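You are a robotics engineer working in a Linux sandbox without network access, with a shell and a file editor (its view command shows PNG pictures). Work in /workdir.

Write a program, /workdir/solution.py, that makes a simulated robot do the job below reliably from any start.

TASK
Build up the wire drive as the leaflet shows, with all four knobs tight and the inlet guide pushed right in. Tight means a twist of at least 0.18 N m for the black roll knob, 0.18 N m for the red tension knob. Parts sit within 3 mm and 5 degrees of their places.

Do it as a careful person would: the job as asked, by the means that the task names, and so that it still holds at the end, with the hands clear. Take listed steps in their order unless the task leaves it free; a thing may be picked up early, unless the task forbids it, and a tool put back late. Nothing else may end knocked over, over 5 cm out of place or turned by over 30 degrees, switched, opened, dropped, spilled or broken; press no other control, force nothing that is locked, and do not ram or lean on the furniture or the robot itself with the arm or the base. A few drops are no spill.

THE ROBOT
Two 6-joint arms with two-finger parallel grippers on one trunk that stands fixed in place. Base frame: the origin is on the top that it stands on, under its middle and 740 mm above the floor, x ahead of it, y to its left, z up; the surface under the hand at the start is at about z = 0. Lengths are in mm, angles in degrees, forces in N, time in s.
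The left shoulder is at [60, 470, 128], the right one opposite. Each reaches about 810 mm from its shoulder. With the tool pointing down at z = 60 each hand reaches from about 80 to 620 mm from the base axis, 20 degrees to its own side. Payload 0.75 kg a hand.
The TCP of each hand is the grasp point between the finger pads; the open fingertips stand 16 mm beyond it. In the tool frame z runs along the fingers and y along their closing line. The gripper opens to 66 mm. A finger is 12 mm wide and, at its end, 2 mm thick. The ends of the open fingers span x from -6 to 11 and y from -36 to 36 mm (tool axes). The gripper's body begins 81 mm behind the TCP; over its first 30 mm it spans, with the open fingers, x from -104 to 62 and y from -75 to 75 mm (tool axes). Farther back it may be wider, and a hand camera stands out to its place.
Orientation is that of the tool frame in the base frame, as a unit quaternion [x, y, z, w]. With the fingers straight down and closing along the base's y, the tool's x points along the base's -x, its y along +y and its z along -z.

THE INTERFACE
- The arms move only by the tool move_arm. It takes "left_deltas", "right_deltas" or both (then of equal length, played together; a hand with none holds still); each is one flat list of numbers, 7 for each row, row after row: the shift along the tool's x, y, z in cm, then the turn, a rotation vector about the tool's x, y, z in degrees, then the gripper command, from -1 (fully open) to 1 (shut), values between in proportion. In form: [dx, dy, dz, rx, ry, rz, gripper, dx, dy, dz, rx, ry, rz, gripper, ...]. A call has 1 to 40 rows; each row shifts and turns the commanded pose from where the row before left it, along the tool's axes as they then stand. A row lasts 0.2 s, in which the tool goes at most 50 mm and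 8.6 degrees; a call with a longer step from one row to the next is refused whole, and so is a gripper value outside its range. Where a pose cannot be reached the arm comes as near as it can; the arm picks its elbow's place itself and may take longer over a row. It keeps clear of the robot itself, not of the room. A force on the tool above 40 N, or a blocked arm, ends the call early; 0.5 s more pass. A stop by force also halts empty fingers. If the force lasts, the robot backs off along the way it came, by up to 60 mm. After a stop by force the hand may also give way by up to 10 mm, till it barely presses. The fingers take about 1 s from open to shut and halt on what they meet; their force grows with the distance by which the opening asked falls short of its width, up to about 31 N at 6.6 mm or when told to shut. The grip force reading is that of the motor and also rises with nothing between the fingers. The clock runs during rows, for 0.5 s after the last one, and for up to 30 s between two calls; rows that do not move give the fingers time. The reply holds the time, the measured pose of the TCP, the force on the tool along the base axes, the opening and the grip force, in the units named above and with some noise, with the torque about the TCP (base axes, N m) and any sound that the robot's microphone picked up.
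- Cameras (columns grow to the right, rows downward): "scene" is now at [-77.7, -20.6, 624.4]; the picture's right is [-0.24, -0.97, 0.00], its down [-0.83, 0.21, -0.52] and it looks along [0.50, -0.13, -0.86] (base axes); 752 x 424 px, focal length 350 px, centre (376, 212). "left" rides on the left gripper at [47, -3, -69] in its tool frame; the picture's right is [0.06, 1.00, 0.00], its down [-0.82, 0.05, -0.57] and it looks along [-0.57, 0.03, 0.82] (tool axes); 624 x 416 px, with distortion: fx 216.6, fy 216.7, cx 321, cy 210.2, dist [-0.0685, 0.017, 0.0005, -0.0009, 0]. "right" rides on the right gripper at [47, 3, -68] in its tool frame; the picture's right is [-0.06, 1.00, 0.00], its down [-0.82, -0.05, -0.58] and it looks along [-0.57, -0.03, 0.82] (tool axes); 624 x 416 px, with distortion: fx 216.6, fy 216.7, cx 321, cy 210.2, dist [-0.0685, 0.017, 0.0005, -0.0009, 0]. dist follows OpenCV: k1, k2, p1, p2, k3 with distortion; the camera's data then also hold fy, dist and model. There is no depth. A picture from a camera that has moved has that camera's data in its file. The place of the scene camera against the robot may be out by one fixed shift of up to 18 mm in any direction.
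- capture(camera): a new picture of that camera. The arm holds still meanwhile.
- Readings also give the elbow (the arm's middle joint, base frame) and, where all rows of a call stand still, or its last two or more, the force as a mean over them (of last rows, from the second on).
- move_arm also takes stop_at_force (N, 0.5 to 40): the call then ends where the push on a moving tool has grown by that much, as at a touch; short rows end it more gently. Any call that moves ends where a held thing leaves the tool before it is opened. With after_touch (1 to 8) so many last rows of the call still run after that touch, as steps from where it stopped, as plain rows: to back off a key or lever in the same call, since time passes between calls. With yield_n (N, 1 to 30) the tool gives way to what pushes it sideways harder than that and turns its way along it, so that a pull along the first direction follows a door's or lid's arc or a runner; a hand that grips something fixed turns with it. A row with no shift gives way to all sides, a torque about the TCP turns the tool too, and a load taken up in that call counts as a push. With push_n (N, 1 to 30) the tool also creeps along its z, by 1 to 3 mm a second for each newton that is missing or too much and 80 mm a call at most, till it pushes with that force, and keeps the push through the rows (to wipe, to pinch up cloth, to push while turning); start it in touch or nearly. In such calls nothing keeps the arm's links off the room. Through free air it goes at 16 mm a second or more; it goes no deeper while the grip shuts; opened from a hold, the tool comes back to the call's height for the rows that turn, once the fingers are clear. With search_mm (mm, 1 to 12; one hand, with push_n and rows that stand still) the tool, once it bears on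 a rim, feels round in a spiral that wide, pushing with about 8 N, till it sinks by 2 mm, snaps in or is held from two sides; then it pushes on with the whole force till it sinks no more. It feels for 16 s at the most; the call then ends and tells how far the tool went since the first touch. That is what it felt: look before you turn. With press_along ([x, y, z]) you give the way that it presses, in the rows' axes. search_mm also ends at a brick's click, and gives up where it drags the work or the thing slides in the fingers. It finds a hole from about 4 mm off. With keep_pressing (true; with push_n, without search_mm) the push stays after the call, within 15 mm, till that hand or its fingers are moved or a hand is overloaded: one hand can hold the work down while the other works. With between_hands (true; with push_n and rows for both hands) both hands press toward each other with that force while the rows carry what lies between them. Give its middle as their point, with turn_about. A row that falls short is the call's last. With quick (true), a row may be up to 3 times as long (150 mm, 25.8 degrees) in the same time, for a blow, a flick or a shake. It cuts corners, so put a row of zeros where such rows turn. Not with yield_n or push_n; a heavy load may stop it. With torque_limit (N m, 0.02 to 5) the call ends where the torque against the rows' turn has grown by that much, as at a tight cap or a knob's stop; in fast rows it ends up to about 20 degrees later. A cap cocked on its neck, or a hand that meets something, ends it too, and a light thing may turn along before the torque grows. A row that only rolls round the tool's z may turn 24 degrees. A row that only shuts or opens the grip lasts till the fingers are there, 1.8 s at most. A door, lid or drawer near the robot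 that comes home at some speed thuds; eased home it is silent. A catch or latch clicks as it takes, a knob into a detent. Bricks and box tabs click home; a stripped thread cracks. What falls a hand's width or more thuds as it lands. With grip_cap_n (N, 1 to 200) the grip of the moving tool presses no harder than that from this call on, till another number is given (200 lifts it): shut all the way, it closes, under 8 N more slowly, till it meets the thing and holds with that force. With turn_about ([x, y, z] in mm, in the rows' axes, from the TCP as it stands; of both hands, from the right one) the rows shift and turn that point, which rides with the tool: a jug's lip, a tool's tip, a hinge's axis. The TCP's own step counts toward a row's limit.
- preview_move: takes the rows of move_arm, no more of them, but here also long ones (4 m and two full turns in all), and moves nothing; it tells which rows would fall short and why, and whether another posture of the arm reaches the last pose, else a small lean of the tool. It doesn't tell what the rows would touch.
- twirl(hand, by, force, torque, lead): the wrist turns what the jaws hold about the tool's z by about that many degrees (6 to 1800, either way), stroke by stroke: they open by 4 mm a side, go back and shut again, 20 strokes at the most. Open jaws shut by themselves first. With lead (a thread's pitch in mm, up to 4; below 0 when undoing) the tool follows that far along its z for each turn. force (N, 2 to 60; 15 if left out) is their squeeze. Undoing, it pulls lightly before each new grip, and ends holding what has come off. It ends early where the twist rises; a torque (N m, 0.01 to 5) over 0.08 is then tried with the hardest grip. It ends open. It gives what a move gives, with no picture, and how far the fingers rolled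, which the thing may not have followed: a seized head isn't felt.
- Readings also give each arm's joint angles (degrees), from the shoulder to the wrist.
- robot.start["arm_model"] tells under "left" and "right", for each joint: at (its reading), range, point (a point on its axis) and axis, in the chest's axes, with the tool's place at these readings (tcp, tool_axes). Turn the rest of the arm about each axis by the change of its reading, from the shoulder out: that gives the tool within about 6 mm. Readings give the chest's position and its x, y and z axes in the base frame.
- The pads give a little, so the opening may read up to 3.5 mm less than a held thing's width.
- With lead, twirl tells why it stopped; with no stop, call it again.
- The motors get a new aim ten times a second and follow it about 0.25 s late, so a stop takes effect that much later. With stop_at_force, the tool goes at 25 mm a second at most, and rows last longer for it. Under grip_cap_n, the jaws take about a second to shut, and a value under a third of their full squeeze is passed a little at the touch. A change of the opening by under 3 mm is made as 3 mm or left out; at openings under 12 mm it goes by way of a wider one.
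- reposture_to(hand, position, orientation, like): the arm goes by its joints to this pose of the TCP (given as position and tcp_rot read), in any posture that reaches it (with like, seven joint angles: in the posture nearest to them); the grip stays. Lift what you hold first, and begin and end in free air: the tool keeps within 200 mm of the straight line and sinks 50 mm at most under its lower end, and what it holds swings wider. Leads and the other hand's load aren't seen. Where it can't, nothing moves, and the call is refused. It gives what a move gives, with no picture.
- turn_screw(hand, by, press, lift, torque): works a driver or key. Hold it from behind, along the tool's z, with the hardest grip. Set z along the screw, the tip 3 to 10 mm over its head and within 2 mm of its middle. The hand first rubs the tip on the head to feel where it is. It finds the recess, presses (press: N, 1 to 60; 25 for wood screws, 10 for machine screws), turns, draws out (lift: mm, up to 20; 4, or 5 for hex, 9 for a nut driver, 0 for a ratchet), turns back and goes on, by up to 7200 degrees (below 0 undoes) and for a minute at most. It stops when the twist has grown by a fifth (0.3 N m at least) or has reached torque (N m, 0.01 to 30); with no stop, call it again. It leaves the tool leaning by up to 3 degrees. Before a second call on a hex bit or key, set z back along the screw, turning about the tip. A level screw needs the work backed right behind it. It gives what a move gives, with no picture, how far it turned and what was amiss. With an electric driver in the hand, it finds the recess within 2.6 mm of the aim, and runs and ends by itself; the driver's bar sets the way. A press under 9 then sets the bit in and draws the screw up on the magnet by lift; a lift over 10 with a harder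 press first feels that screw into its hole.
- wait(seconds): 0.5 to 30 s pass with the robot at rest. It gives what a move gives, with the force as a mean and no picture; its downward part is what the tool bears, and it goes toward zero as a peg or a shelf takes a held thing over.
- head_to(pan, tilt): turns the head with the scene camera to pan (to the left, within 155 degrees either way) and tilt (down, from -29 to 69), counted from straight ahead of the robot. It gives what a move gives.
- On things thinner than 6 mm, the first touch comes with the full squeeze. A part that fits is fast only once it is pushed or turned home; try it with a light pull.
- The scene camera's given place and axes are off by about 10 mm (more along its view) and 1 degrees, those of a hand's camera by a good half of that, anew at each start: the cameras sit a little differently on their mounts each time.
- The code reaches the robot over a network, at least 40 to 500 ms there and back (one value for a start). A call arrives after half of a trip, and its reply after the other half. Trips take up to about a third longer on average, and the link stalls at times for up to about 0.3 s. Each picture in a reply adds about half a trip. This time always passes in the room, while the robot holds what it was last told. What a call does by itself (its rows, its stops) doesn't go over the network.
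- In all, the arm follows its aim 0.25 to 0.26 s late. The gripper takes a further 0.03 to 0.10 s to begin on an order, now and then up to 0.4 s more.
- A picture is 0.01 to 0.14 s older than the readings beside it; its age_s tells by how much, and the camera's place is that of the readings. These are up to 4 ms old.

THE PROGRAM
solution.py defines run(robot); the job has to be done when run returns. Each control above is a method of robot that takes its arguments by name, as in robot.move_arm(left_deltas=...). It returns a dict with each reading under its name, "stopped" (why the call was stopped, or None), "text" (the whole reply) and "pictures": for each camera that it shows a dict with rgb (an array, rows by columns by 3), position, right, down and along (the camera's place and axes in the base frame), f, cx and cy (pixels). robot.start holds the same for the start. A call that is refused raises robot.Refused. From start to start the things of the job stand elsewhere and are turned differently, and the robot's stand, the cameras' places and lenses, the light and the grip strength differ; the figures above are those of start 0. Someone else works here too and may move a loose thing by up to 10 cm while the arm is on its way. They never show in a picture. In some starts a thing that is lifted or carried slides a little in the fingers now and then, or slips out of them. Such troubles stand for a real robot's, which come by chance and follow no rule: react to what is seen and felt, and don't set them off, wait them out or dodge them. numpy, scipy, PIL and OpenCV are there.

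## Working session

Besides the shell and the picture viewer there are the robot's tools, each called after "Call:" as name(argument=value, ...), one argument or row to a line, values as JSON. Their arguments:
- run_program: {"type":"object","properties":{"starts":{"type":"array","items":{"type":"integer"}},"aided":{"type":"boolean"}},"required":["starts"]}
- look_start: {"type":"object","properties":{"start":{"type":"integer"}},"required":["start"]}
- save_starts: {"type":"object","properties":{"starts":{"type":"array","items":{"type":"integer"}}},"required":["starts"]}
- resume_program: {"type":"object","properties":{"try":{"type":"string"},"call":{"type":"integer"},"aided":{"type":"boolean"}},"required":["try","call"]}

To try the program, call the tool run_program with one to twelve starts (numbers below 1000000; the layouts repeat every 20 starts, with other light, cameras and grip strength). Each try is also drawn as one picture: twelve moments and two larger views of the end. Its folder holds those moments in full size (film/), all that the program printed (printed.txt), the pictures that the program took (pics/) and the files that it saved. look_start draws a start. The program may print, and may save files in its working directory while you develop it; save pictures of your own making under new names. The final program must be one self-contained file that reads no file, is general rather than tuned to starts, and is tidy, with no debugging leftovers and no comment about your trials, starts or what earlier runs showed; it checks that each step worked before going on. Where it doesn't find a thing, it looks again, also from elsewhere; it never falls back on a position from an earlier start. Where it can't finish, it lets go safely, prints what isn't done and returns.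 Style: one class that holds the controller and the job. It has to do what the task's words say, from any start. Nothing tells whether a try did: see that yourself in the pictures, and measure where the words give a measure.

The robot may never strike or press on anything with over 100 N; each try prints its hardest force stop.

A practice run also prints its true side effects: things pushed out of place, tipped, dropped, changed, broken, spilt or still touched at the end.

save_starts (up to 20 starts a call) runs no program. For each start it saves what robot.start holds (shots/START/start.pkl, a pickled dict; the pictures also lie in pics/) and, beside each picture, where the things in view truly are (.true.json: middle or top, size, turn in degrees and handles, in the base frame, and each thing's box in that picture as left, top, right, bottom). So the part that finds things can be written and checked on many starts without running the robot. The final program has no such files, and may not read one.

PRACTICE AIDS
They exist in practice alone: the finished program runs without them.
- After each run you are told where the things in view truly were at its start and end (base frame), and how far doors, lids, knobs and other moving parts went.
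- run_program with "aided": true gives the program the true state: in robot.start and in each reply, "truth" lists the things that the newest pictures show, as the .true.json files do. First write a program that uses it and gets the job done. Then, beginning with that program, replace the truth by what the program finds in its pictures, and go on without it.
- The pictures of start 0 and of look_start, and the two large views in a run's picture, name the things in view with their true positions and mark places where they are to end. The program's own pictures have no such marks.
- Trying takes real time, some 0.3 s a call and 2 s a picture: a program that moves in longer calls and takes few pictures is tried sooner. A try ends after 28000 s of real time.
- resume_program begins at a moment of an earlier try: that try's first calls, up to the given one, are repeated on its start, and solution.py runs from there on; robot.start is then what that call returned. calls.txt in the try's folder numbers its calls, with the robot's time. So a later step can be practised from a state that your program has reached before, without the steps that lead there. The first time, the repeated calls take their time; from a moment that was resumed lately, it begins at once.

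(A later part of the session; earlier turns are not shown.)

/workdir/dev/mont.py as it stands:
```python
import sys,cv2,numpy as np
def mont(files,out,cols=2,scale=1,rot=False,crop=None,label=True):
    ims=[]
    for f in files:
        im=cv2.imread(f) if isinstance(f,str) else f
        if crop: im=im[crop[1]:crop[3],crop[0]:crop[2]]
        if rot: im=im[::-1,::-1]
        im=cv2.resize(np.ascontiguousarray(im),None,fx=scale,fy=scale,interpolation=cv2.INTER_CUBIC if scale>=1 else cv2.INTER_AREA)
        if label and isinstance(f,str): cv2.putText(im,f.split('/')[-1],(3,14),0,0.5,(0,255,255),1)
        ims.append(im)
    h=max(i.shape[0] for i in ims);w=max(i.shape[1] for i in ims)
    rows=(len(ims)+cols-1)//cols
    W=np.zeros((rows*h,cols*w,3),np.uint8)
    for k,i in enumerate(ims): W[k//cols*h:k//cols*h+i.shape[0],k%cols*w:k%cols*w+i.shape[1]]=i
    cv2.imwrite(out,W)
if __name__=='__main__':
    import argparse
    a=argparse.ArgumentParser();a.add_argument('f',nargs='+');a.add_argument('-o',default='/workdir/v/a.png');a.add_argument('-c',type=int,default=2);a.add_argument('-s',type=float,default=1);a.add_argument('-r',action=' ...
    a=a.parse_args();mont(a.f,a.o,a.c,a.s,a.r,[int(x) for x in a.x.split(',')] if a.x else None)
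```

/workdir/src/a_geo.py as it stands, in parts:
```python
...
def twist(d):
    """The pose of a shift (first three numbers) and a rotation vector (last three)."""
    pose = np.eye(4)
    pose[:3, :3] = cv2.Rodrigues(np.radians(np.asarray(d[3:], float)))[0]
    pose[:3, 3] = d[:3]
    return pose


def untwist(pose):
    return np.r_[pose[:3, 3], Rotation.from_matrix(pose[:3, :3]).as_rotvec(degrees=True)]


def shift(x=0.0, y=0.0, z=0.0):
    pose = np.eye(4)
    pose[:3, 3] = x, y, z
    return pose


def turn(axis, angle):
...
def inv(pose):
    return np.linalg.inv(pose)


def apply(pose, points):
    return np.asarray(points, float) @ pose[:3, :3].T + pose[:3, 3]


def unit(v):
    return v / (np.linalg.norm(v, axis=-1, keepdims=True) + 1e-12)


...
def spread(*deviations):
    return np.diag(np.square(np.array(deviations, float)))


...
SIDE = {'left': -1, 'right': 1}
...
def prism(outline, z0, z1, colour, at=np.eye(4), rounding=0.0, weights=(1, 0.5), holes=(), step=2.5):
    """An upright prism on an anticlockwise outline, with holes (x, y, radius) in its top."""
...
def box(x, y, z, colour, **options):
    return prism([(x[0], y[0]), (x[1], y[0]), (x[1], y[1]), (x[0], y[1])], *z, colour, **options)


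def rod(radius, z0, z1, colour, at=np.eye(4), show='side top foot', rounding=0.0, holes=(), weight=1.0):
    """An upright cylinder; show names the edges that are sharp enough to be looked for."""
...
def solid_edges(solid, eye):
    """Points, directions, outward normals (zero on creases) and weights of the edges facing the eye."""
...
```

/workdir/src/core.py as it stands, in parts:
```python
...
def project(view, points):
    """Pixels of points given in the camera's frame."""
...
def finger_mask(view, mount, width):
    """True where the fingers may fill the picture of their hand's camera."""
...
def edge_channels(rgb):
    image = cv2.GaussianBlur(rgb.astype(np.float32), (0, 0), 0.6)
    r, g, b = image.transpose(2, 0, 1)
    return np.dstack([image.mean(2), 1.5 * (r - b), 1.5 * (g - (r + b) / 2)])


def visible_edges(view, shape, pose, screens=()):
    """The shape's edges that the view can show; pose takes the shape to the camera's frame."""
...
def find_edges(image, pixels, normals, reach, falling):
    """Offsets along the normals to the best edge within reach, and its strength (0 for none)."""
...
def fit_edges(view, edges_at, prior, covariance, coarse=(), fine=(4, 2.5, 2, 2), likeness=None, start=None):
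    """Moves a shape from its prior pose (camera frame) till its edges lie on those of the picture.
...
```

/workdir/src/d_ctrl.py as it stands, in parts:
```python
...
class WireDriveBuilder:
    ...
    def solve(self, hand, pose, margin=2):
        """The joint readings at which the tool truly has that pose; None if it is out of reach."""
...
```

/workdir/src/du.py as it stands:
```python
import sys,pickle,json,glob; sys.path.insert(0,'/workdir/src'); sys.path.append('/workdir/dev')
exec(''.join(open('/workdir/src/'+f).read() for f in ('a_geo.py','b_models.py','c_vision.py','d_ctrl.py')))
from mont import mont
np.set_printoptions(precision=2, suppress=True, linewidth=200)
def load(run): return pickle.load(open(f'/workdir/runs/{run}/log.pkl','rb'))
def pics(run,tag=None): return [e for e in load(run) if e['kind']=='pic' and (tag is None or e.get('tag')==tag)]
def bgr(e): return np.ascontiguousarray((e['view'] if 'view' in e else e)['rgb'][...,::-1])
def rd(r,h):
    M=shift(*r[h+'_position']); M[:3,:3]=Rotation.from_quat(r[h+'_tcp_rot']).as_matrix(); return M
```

Call:
run_program(
  starts=[10,13],
  aided=true,
)

```text
start 10: the program ran to its end; ended at 795 s after 337 calls; force stops 0; side effects: none; picture: runs/009_start10/film.png
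truly, at the start (base frame, mm): centre guide middle [128.0, 231.0, 17.0], turned 179.0 degrees; inlet guide middle [323.0, 297.0, 8.0], turned 126.0 degrees; drive gear middle [148.0, 69.0, 12.0], turned 154.0 degrees; blue feed roll middle [121.0, 339.0, 7.0], turned 32.0 degrees; pressure arm middle [96.0, -291.0, 14.0], turned 87.0 degrees; drive gear middle [391.0, 357.0, 12.0], turned 135.0 degrees; blue feed roll middle [188.0, 198.0, 7.0], turned 120.0 degrees; pressure arm middle [344.0, -352.0, 14.0], turned 8.0 degrees; black roll knob middle [161.0, -24.0, 10.0], turned -86.0 degrees; red tension knob middle [222.0, -154.0, 14.0], turned -124.0 degrees; black roll knob middle [158.0, -159.0, 10.0], turned -39.0 degrees; red tension knob middle [349.0, -146.0, 14.0], turned 28.0 degrees; wire drive leaflet middle [596.0, 155.0, 133.0], turned -85.0 degrees
truly, at the end (base frame, mm): centre guide middle [128.0, 231.0, 17.0], turned 179.0 degrees; inlet guide middle [323.0, 297.0, 8.0], turned 126.0 degrees; drive gear middle [148.0, 69.0, 12.0], turned 154.0 degrees; blue feed roll middle [121.0, 339.0, 7.0], turned 32.0 degrees; pressure arm middle [96.0, -291.0, 14.0], turned 87.0 degrees; drive gear middle [391.0, 357.0, 12.0], turned 135.0 degrees; blue feed roll middle [188.0, 198.0, 7.0], turned 120.0 degrees; pressure arm middle [344.0, -352.0, 14.0], turned 8.0 degrees; black roll knob middle [161.0, -24.0, 10.0], turned -86.0 degrees; red tension knob middle [222.0, -154.0, 14.0], turned -124.0 degrees; black roll knob middle [158.0, -159.0, 10.0], turned -39.0 degrees; red tension knob middle [349.0, -146.0, 14.0], turned 28.0 degrees; wire drive leaflet middle [596.0, 155.0, 133.0], turned -85.0 degrees

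start 13: the program ran to its end; ended at 742 s after 327 calls; force stops 0; side effects: none; picture: runs/009_start13/film.png
truly, at the start (base frame, mm): centre guide middle [228.0, 126.0, 17.0], turned -86.0 degrees; inlet guide middle [282.0, 114.0, 8.0], turned 87.0 degrees; drive gear middle [148.0, -125.0, 12.0], turned -100.0 degrees; blue feed roll middle [70.0, 110.0, 7.0], turned -141.0 degrees; pressure arm middle [358.0, -224.0, 14.0], turned -18.0 degrees; drive gear middle [277.0, 210.0, 12.0], turned 147.0 degrees; blue feed roll middle [513.0, 253.0, 7.0], turned -32.0 degrees; pressure arm middle [460.0, -376.0, 14.0], turned 161.0 degrees; black roll knob middle [229.0, -275.0, 10.0], turned -98.0 degrees; red tension knob middle [253.0, -188.0, 14.0], turned 129.0 degrees; black roll knob middle [281.0, -326.0, 10.0], turned -97.0 degrees; red tension knob middle [137.0, -264.0, 14.0], turned 66.0 degrees; wire drive leaflet middle [553.0, -24.0, 133.0], turned -90.0 degrees
truly, at the end (base frame, mm): centre guide middle [227.0, 129.0, 17.0], turned -86.0 degrees; inlet guide middle [282.0, 114.0, 8.0], turned 87.0 degrees; drive gear middle [148.0, -125.0, 12.0], turned -100.0 degrees; blue feed roll middle [70.0, 110.0, 7.0], turned -141.0 degrees; pressure arm middle [358.0, -224.0, 14.0], turned -18.0 degrees; drive gear middle [277.0, 210.0, 12.0], turned 147.0 degrees; blue feed roll middle [513.0, 253.0, 7.0], turned -32.0 degrees; pressure arm middle [460.0, -376.0, 14.0], turned 161.0 degrees; black roll knob middle [229.0, -275.0, 10.0], turned -98.0 degrees; red tension knob middle [253.0, -188.0, 14.0], turned 129.0 degrees; black roll knob middle [281.0, -326.0, 10.0], turned -97.0 degrees; red tension knob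 middle [137.0, -264.0, 14.0], turned 66.0 degrees
```

```bash
cd /workdir/src; grep -v drive ../runs/009_start10/printed.txt | cut -c1-250 | head -20; grep -c . ../runs/009_start13/printed.txt; cat > t.py <<'E'
from du import *
from collections import Counter
for r in ('009_start10','009_start13'): print(Counter(e['tag'] for e in pics(r)))
P=pics('009_start10','leaf')
mont([bgr(e) for e in P][:6],'/workdir/v/a.png',cols=2,scale=1.5,rot=True)
P=pics('009_start13','grip')
mont([(255*(bgr(e)/255.)**.6).astype(np.uint8) for e in P],'/workdir/v/b.png',cols=3,scale=2,rot=True,crop=(180,0,460,300))
E
python t.py
```

```text
fingers right 0.99 [ 7.64 -0.66  5.3   0.14 -0.28 -0.02]
fingers right 0.91 [ 7.7  -0.64  5.09  0.11 -0.32 -0.06]
    [move_arm t=73.3] ["right hand out of reach, approached as far as the arm can: row 1 (row 1: the arm would meet the robot's body; short by 5.0 mm and 1.0 degrees)"]
fingers left 0.99 [ 5.08 -6.43 -2.28  0.4   0.56  0.21]
fingers left 1.00 [ 5.33 -6.3  -2.25  0.47  0.41  0.36]
    [move_arm t=491.2] ["left hand out of reach, approached as far as the arm can: row 7 (row 7: the arm would meet the robot's body; short by 5.0 mm and 0.0 degrees)"]
    [move_arm t=505.9] ["left hand out of reach, approached as far as the arm can: row 7 (row 7: the arm would meet the robot's body; short by 4.0 mm and 0.0 degrees)"]
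    [move_arm t=524.2] ["left hand out of reach, approached as far as the arm can: row 8 (row 8: the arm would meet the robot's body; short by 6.0 mm and 0.0 degrees)"]
    [move_arm t=538.0] ["left hand out of reach, approached as far as the arm can: row 6 (row 6: the arm would meet the robot's body; short by 4.0 mm and 0.0 degrees)"]
    [move_arm t=549.4] ["left hand out of reach, approached as far as the arm can: row 3 (row 3: the arm would meet the robot's body; short by 3.0 mm and 0.0 degrees)"]
END                                                                                                                                                                                                                                                       
29
Counter({'cal': 19, 'drive gear': 8, 'inlet guide': 8, 'red tension knob': 7, 'black roll knob': 6, 'blue feed roll': 6, 'centre guide': 6, 'pressure arm': 3, 'grip': 3, None: 1})
Counter({'cal': 20, 'black roll knob': 8, 'drive gear': 8, 'inlet guide': 8, 'pressure arm': 7, 'red tension knob': 6, 'centre guide': 6, None: 1, 'blue feed roll': 1})Traceback (most recent call last):
  File "/workdir/src/t.py", line 5, in <module>
    mont([bgr(e) for e in P][:6],'/workdir/v/a.png',cols=2,scale=1.5,rot=True)
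    ~~~~^^^^^^^^^^^^^^^^^^^^^^^^^^^^^^^^^^^^^^^^^^^^^^^^^^^^^^^^^^^^^^^^^^^^^^
  File "/workdir/dev/mont.py", line 11, in mont
    h=max(i.shape[0] for i in ims);w=max(i.shape[1] for i in ims)
ValueError: max() iterable argument is empty
```

View /workdir/v/a.png

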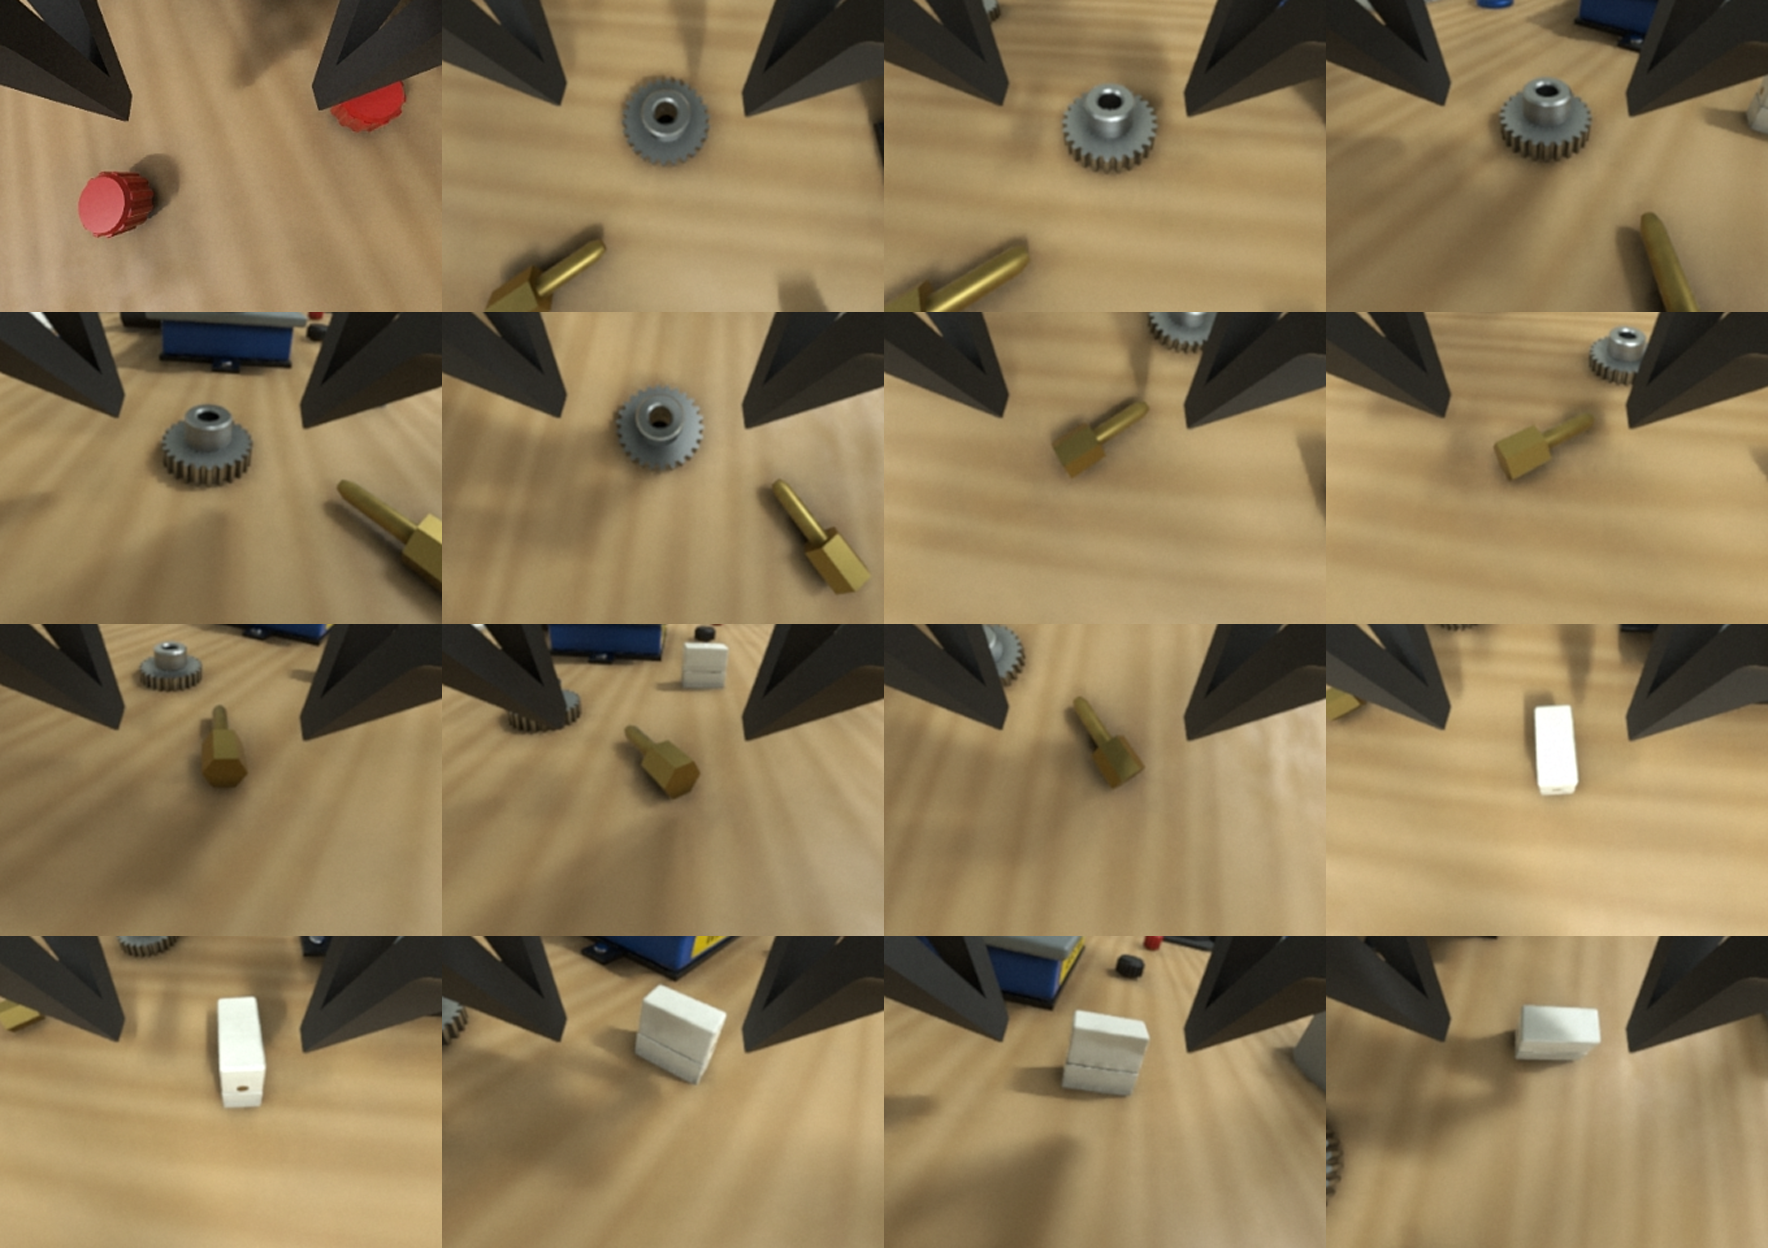

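```bash
cd /workdir/src; cat > t.py <<'E'
from du import *
P=pics('009_start10','grip')
mont([(255*(bgr(e)/255.)**.6).astype(np.uint8) for e in P],'/workdir/v/b.png',cols=3,scale=2,rot=True,crop=(180,0,460,300))
def crop(e,half=62,sc=3):
    v=e['view']; u=project(v,apply(inv(v['pose']),np.array(e['thing']['centre'],float)))
    im=cv2.getRectSubPix(bgr(e),(2*half,2*half),tuple(map(float,u))); return cv2.resize((255*(im[::-1,::-1]/255.)**.8).astype(np.uint8),None,fx=sc,fy=sc,interpolation=cv2.INTER_CUBIC)
mont([crop(e,80,2.6) for e in pics('009_start13','pressure arm')+pics('009_start10','pressure arm')[:1]]+[crop(e,52,4) for e in pics('009_start10','blue feed roll')[:5:2]+pics('009_start10','drive gear')[4:5]],'/workdir/v/a.png',cols=4)
E
python t.py
```

```text
(no output)
```

View /workdir/v/a.png

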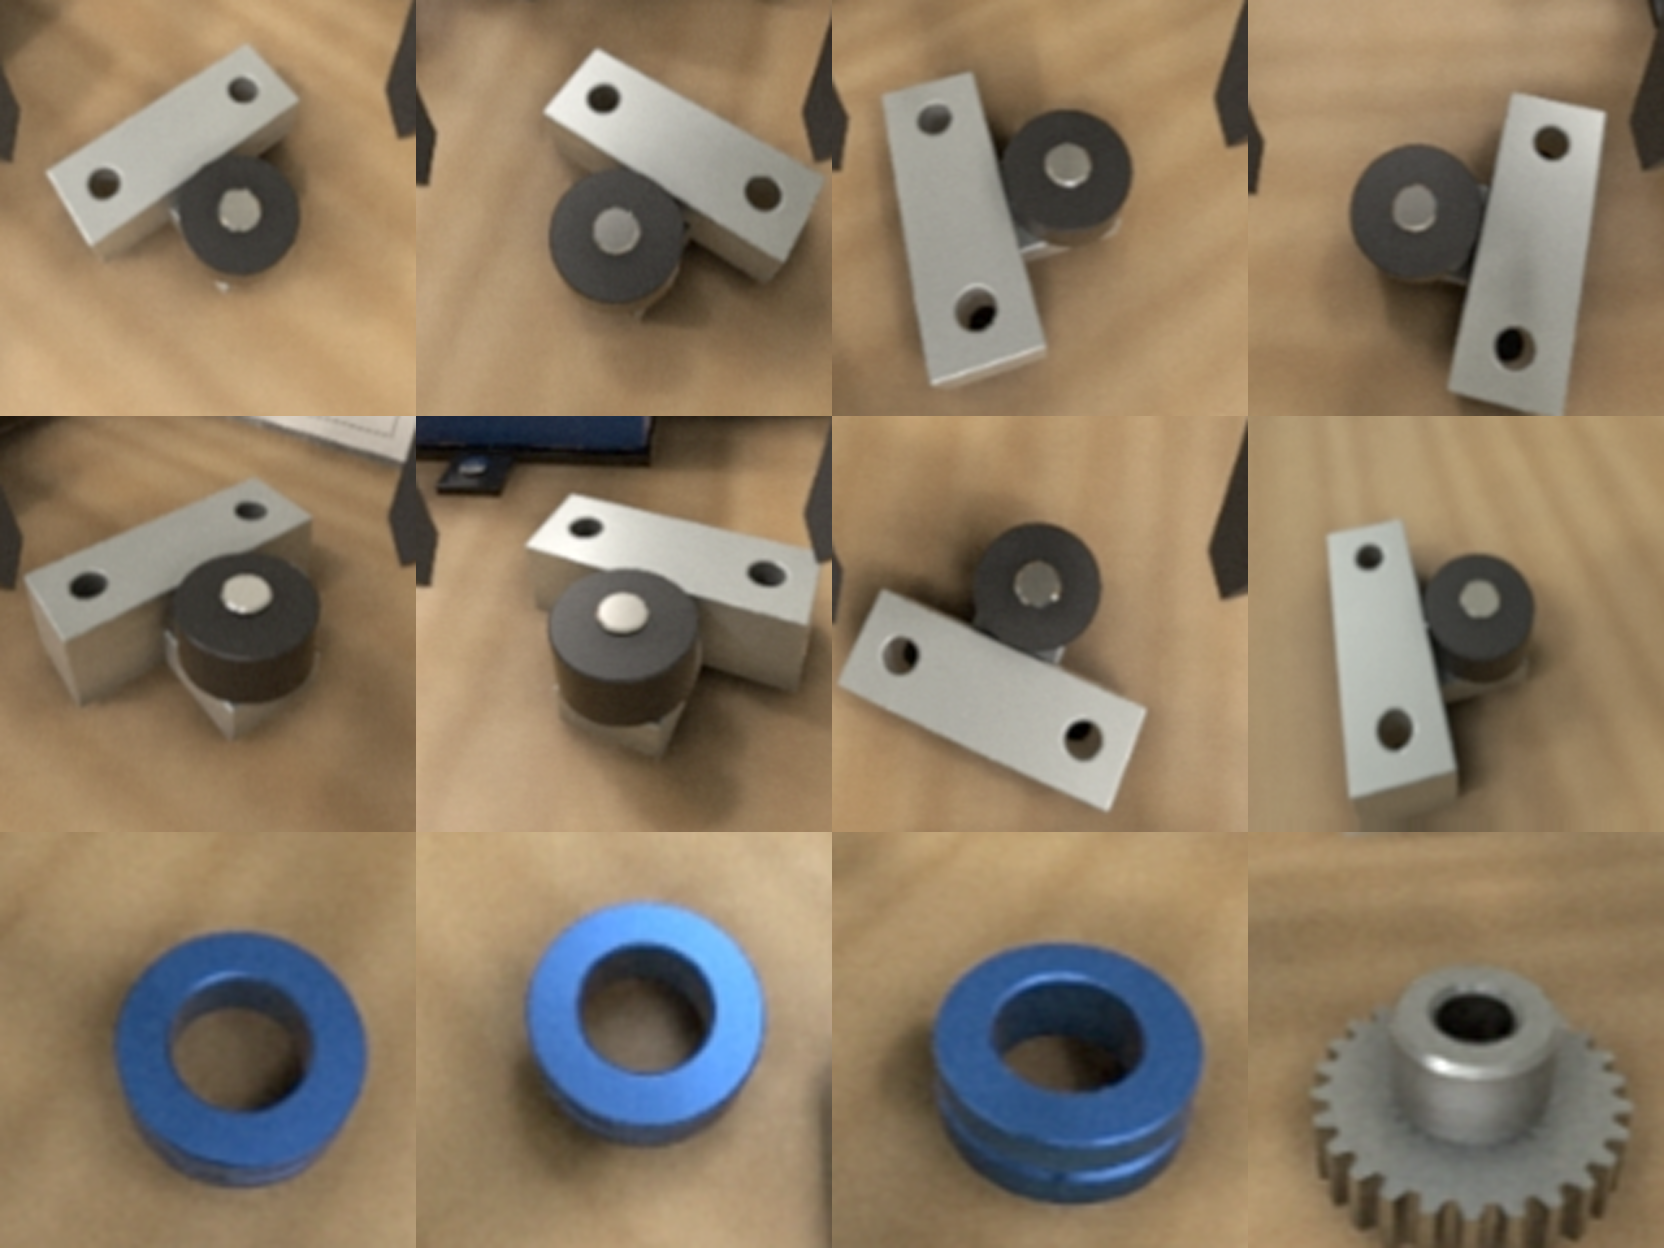

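View /workdir/v/b.png

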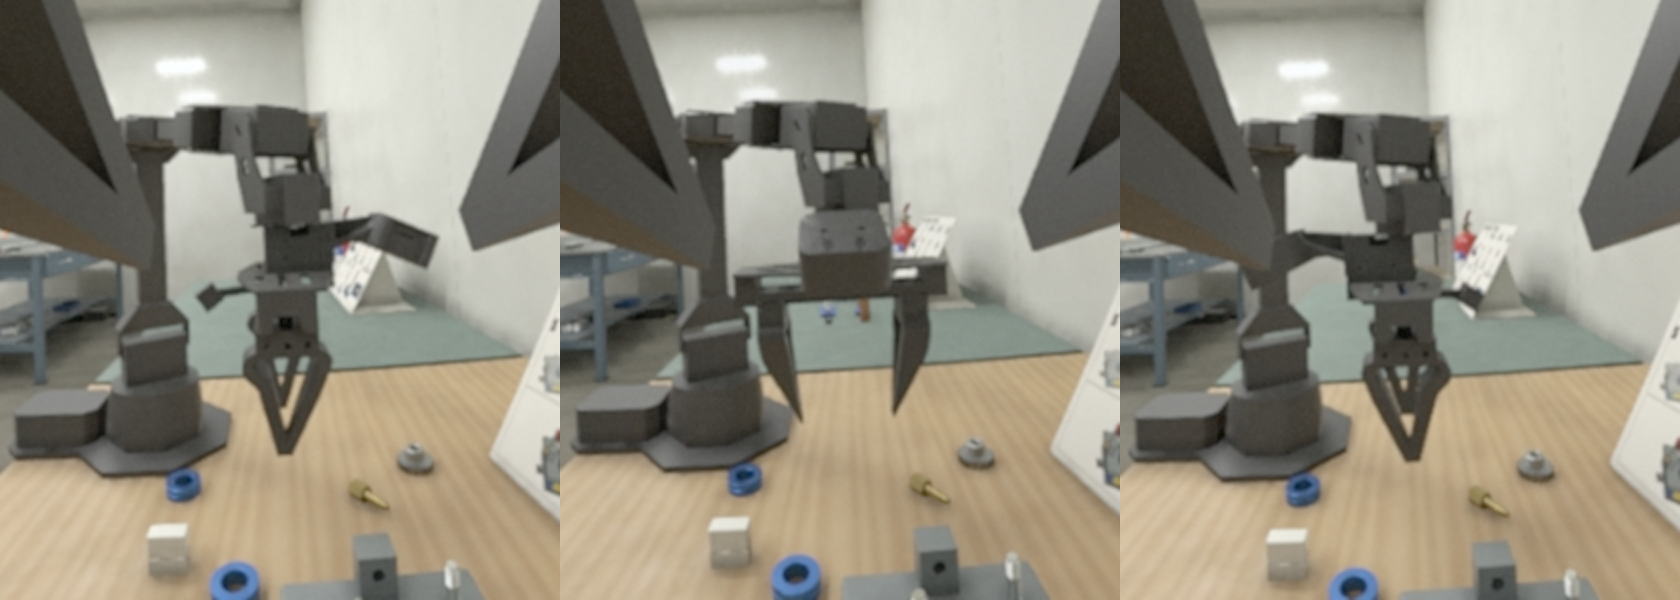

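```bash
cd /workdir/src; cat > t.py <<'E'
from du import *
def crop(e,half=62,sc=3):
    v=e['view']; u=project(v,apply(inv(v['pose']),np.array(e['thing']['centre'],float)))
    im=cv2.getRectSubPix(bgr(e),(2*half,2*half),tuple(map(float,u))); return cv2.resize((255*(im[::-1,::-1]/255.)**.7).astype(np.uint8),None,fx=sc,fy=sc,interpolation=cv2.INTER_CUBIC)
L=[]
for n,idx in (('black roll knob',(1,3,4,6)),('red tension knob',(1,3,4,5)),('inlet guide',(1,3,4,6)),('centre guide',(1,3,4,5))):
    P=pics('009_start13',n); L+=[crop(P[i],52,3.6) for i in idx]
mont(L,'/workdir/v/a.png',cols=4)
E
python t.py
```

```text
(no output)
```

View /workdir/v/a.png

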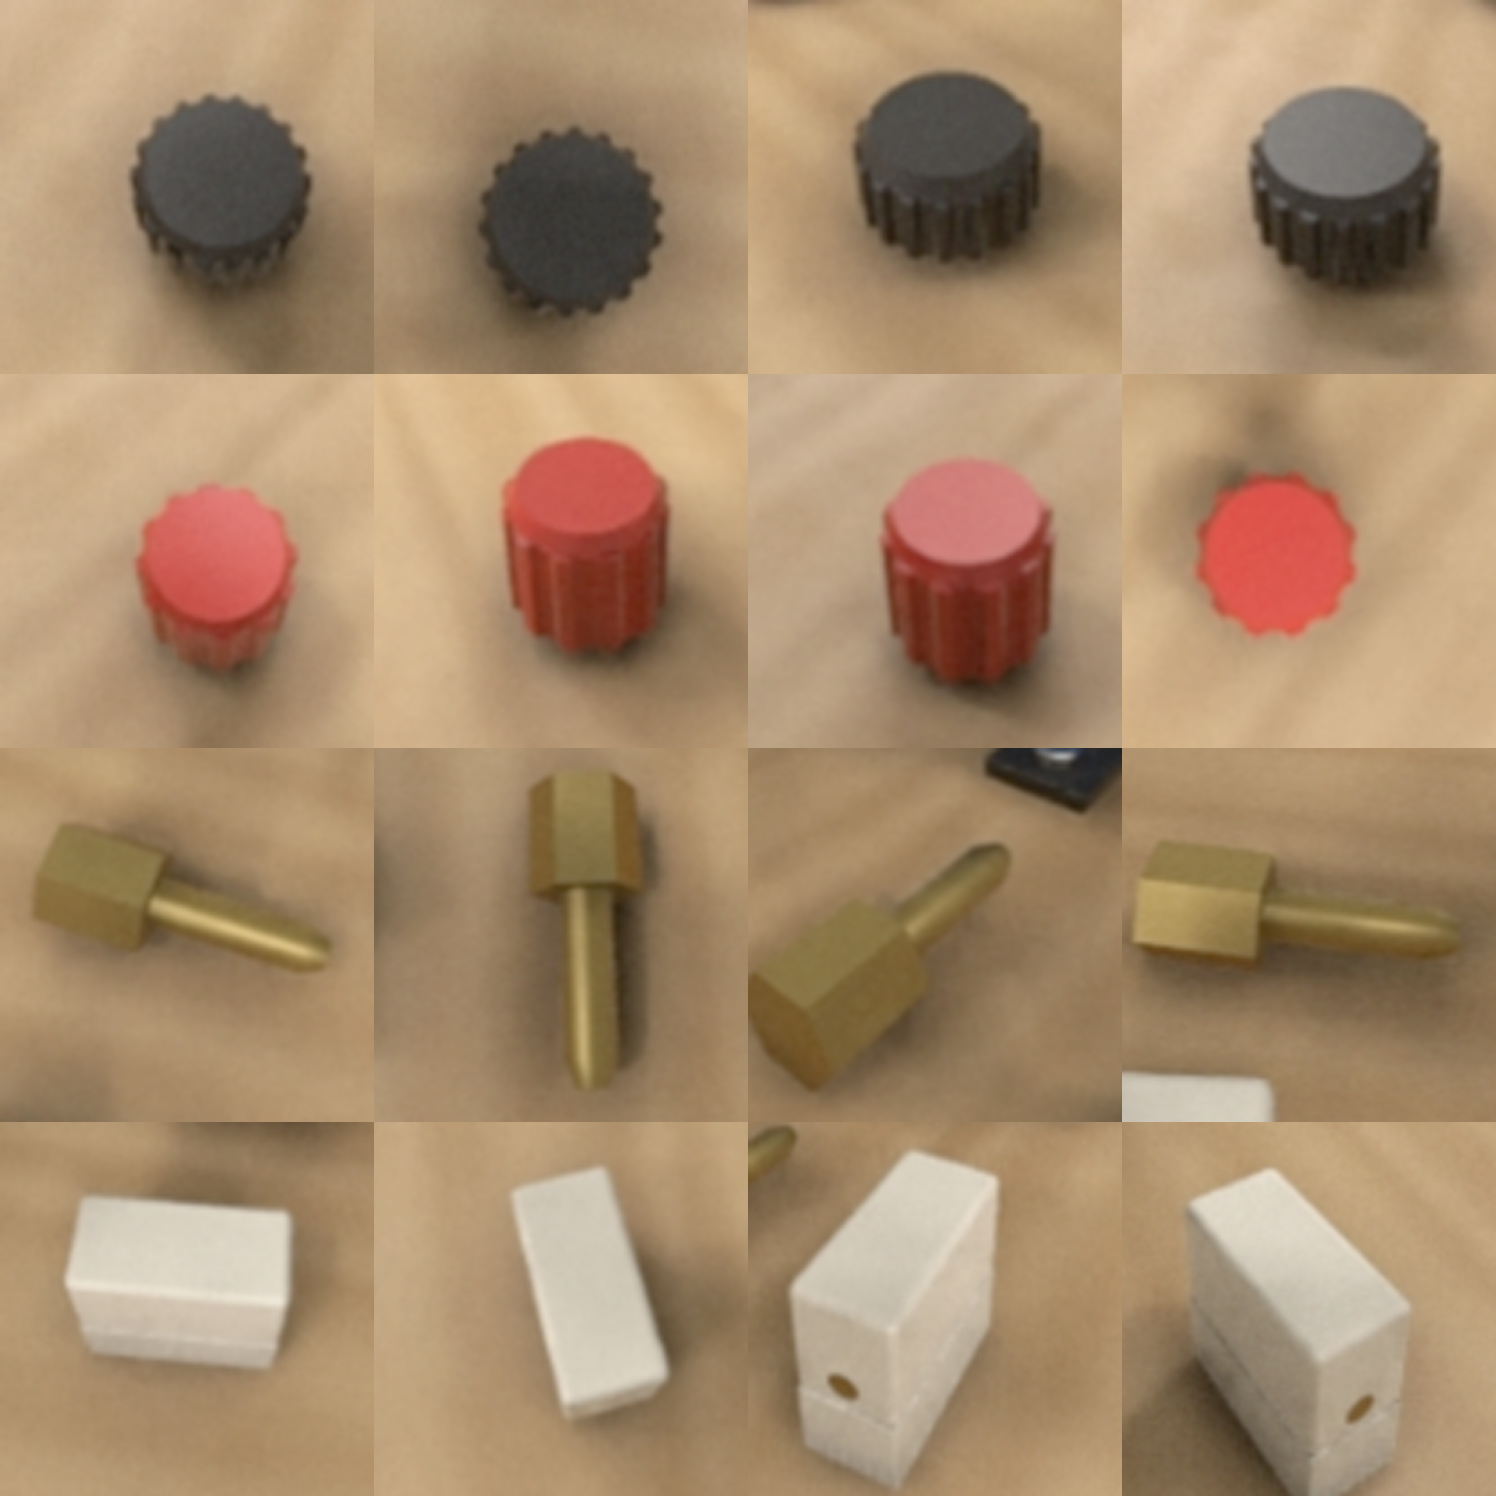

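```bash
cd /workdir/src; cat >> du.py <<'E'
def mkview(e):
    v=dict(e['view']); v['edges']=edge_channels(v['rgb']); h=e['h']
    v['free']=~finger_mask(v,e['mount'],e['r'][h+'_width']) if h in SIDE else np.ones(v['rgb'].shape[:2],bool); return v
def draw(v,items,centre=None,half=60,sc=3.5,gam=.7):
    im=cv2.resize((255*(v['rgb'][...,::-1]/255.)**gam).astype(np.uint8),None,fx=sc,fy=sc,interpolation=cv2.INTER_CUBIC)
    for pts,col in items:
        for p in project(v,pts): cv2.circle(im,tuple(np.round(((p+.5)*sc-.5)*16).astype(int)),18,col,-1,cv2.LINE_AA,4)
    if centre is not None:
        u=project(v,centre); im=cv2.getRectSubPix(im,(int(2*half*sc),)*2,tuple(map(float,u*sc)))
    return np.ascontiguousarray(im[::-1,::-1])
def joint(build,par,free,views,Ms,priors,S,schedule,prior=2.0):
    """refine model parameters and poses; the edges' motion per parameter is found by nearest marks"""
    from scipy.spatial import cKDTree
    par=dict(par); p0=dict(par); Si=np.linalg.inv(S)
    for rng in schedule:
        shape=build(par); n=len(free); N=n+6*len(Ms); obs=[]
        alt=[build(dict(par,**{k:par[k]+0.004})) for k in free]
        for v,M in zip(views,Ms):
            rows=visible_edges(v,shape,M); eye=inv(M)[:3,3]; P=rows[:,:3]; dX=[]
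            for a in alt:
                Q=np.vstack([solid_edges(s,eye) for s in a])[:,:3]; d,i=cKDTree(Q).query(P); dX.append((Q[i]-P)/0.004*(d<0.02)[:,None])
            px=project(v,apply(M,P)); al=unit(project(v,apply(M,P+.1*rows[:,3:6]))-px); nr=al[:,::-1]*[-1,1]
            off,g=find_edges(v['edges'],px,nr,rng,False); obs.append((P,np.array(dX),px+nr*off[:,None],nr,rows[:,9]*np.minimum(g/12,1)))
        dp=np.zeros(n)
        for it in range(4):
            H=np.zeros((N,N)); g=np.zeros(N); R=[]
            for j,(v,(P,dX,uv,nr,w0)) in enumerate(zip(views,obs)):
                M=Ms[j]; X=P+np.tensordot(dp,dX,1); f=lambda M,X:((project(v,apply(M,X))-uv)*nr).sum(1); r=f(M,X); R.append(r[w0>0])
                J=np.array([(f(M,X+.01*d)-r)/.01 for d in dX]+[(f(M@twist(d),X)-r)/.01 for d in np.eye(6)*.01]).T
                s=max(.5,rng*.45); w=w0/(1+(r/s)**2)/(1.5*s)**2; ix=np.r_[np.arange(n),n+6*j+np.arange(6)]
                H[np.ix_(ix,ix)]+=J.T@(J*w[:,None]); g[ix]+=J.T@(w*r); ix=ix[n:]; H[np.ix_(ix,ix)]+=Si; g[ix]+=Si@untwist(inv(priors[j])@M)
            H[np.arange(n),np.arange(n)]+=1/prior**2; g[:n]+=(dp+[par[k]-p0[k] for k in free])/prior**2
            d=-np.linalg.solve(H,g); dp+=d[:n]
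            for j in range(len(Ms)): Ms[j]=Ms[j]@twist(d[n+6*j:n+6*j+6])
        for k,x in zip(free,dp): par[k]+=x
    R=np.concatenate(R); print('inl',(np.abs(R)<0.7).mean().round(3),'med',np.median(np.abs(R)).round(3),{k:round(float(v),2) for k,v in par.items()})
    return par,Ms
E
cat > pm.py <<'E'
from du import *
O=lambda p:type('o',(),p)
HEX=lambda r:[(r*np.cos(a),r*np.sin(a)) for a in np.radians(np.arange(6)*60+30)]
def knob(p): g=O(p); return [rod(g.r,g.z0,g.z1,'black',show='side top foot',weight=.5),rod(g.rc,g.z1,g.h,'black',show='top')]
def gear(p): g=O(p); return [rod(g.r,0,g.z1,'grey',show='side top foot',weight=.3),rod(g.rh,g.z1,g.h,'grey',show='side top',rounding=g.c,holes=(g.b,))]
def roll(p): g=O(p); return [rod(g.r,0,g.h,'blue',show='side top foot',rounding=g.c,holes=(g.b,))]
def guide(p): g=O(p); return [box((-g.x,g.x),(-g.y,g.y),(0,g.h),'white',rounding=g.c)]
def arm(p): g=O(p); return [box((-g.x,g.x),(-g.y,g.y2),(0,g.h),'light',rounding=.4,holes=((0,g.p,g.b),(0,-g.p,g.b2))),rod(g.r,g.z0,g.z1,'black',shift(-g.d,g.e),show='side top',rounding=.5),rod(g.rp,g.z1,g.z2,'light',shift(-g.d,g.e),show='top'),box((-g.lx,-g.x),(-g.ly,g.ly),(0,g.z0),'light',weights=(.4,0))]
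def inlet(p): g=O(p); A=shift(z=8)@turn('y',-90); return [prism(HEX(g.r),-g.l,0,'brass',A,step=1.5,rounding=.1),rod(g.rp,0,g.lp,'brass',A,show='side'),rod(g.rt,g.lp,g.le,'brass',A,show='top')]
MOD={'black roll knob':(knob,dict(r=14.5,z0=1,z1=17,rc=13.7,h=20),'r z0 z1 rc',(0,0)),'red tension knob':(knob,dict(r=12.8,z0=1,z1=25,rc=12,h=28),'r z0 z1 rc',(0,0)),
 'drive gear':(gear,dict(r=20.5,z1=10,rh=10,h=23,c=1,b=5.2),'r z1 rh c b',(0,0)),'blue feed roll':(roll,dict(r=20,h=14,c=.5,b=10.5),'r b h c',(0,0)),'centre guide':(guide,dict(x=17,y=8,h=34,c=1),'x y h c',(0,0)),
 'pressure arm':(arm,dict(x=11,y=34,y2=34,h=26,p=23,b=4.4,b2=4.4,r=15,z0=12,z1=26,d=27,e=0,rp=5,z2=28,lx=38,ly=11),'x y y2 h p b b2 r z0 z1 d e rp z2 lx ly',(16,0)),'inlet guide':(inlet,dict(r=9.2,l=20,rp=3.9,lp=22,rt=2,le=27),'r l rp rt le',(3.5,0))}
out=[]; allfit={}
for name in sys.argv[1:] or MOD:
    build,par,free,off=MOD[name]; E=[e for r in ('009_start10','009_start13') for e in pics(r,name)]; V=[mkview(e) for e in E]; best=None
    for yo in ((0,90,180,270) if name in('pressure arm','inlet guide') else (0,)):
        Ms=[];Ps=[];sh=[]
        for e,v in zip(E,V):
            t=e['thing']; P=inv(v['pose'])@shift(*t['centre'][:2])@turn('z',t['yaw']+yo)@shift(*off); shape=build(par)
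            R,G,B=np.log(cv2.GaussianBlur(v['rgb'].astype(np.float32),(0,0),.7)+8).transpose(2,0,1); like={'red tension knob':R-G,'inlet guide':G-.5*B-.5*R}.get(name,B-R)*100*(3 if name=='inlet guide' else 1)
            M,_,s=fit_edges(v,lambda M:visible_edges(v,shape,M),P,spread(5,5,1,.3,.3,3),(14,9,5),(3,2),like); Ms.append(M); Ps.append(M.copy()); sh.append(s)
        if best is None or np.mean(sh)>best[0]: best=(np.mean(sh),yo,Ms,Ps)
    _,yo,Ms,Ps=best; print(name,'yaw+',yo,best[0].round(2))
    par,Ms=joint(build,par,free.split(),V,Ms,Ps,spread(5,5,.7,.25,.25,3),[4,4,3,3,2,2,2,2])
    print('  ',np.array([untwist(inv(shift(*e['thing']['centre'][:2])@turn('z',e['thing']['yaw']+yo))@v['pose']@M)[[0,1,2,5]] for e,v,M in zip(E,V,Ms)]).T.round(1).tolist()[:3:2])
    for i in (1,len(V)-4,len(V)-2): out.append(draw(V[i],[(apply(Ms[i],visible_edges(V[i],build(par),Ms[i])[:,:3]),(255,0,255))],apply(Ms[i],[-off[0],0,14]),*( (70,2.14) if 'arm' in name else (50,3))))
    allfit[name]=(par,Ms)
mont(out,'/workdir/v/a.png',cols=6)
E
python pm.py
```

```text
black roll knob yaw+ 0 0.5
inl 0.649 med 0.504 {'r': 14.02, 'z0': 4.09, 'z1': 19.54, 'rc': 14.02, 'h': 20.0}
   [[-2.6, -0.7, -4.8, -0.9, 0.9, -3.0, -1.5, -1.1, -3.3, -2.9, 0.4, -3.1, 0.1, -3.4], [0.1, 0.0, -0.0, -0.6, -0.5, -0.4, 0.2, 0.3, 0.2, -0.0, -0.0, 0.1, 0.0, -0.1]]
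red tension knob yaw+ 0 0.62
inl 0.658 med 0.467 {'r': 12.56, 'z0': 7.87, 'z1': 26.76, 'rc': 12.27, 'h': 28.0}
   [[5.8, 5.1, 5.0, 3.7, 7.9, 6.0, 3.9, 2.0, 3.3, 2.9, 0.4, 2.3, 4.2], [-0.6, -0.3, -0.4, 0.1, -0.1, 0.0, -0.1, -0.1, 0.3, 0.2, 0.2, 0.4, -1.1]]
drive gear yaw+ 0 0.45
inl 0.584 med 0.546 {'r': 20.52, 'z1': 10.93, 'rh': 10.74, 'h': 23.0, 'c': 0.47, 'b': 5.03}
   [[1.4, 3.5, -0.2, 0.0, 6.4, 6.1, 3.5, -2.6, -0.9, -1.5, -1.8, -2.6, 0.3, -1.4, -0.2, 1.5], [0.4, 0.2, -0.1, 0.2, 0.1, 0.2, -0.4, 0.0, 0.6, 0.4, 0.2, 0.7, 0.2, 0.3, 0.2, 0.1]]
blue feed roll yaw+ 0 0.71
inl 0.926 med 0.177 {'r': 19.7, 'h': 12.94, 'c': -0.8, 'b': 11.46}
   [[-5.0, -4.9, -5.4, -5.1, -4.0, -6.0, -2.7], [-2.3, -2.2, -2.2, -1.9, -3.1, -2.1, -1.3]]
centre guide yaw+ 0 0.94
inl 0.925 med 0.179 {'x': 16.8, 'y': 7.86, 'h': 33.76, 'c': 0.66}
   [[5.8, 5.9, 5.4, 5.7, 5.6, 5.8, -1.3, -1.2, -1.2, -0.4, -1.3, -1.2], [-1.3, -1.2, -1.1, -1.1, -1.4, -1.6, -1.0, -1.3, -0.8, -0.4, -1.4, -1.2]]
pressure arm yaw+ 90 0.52
inl 0.895 med 0.204 {'x': 11.91, 'y': 33.91, 'y2': 33.82, 'h': 21.91, 'p': 22.89, 'b': 4.21, 'b2': 4.17, 'r': 14.87, 'z0': 12.55, 'z1': 25.64, 'd': 27.27, 'e': -0.05, 'rp': 4.97, 'z2': 27.4, 'lx': 37.55, 'ly': 11.78}
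   [[21.0, 21.8, 21.7, 19.3, 19.0, 19.4, 19.3, 19.1, 19.3, 19.9], [-0.7, -1.3, -1.4, -0.2, -0.6, 0.1, -0.1, -0.2, -0.4, 0.1]]
inlet guide yaw+ 0 0.76
inl 0.907 med 0.172 {'r': 9.12, 'l': 17.95, 'rp': 3.79, 'lp': 22.0, 'rt': 2.11, 'le': 28.73}
   [[9.2, 9.3, 9.0, 8.5, 9.6, 9.7, 9.0, 8.8, 7.1, 6.7, 7.0, 6.6, 7.1, 7.1, 7.0, 6.8], [-0.6, -0.9, -0.9, -0.6, -1.1, -0.7, -1.0, -0.6, -0.4, -0.6, -0.5, -0.8, -0.6, -0.9, -0.4, -0.6]]
```

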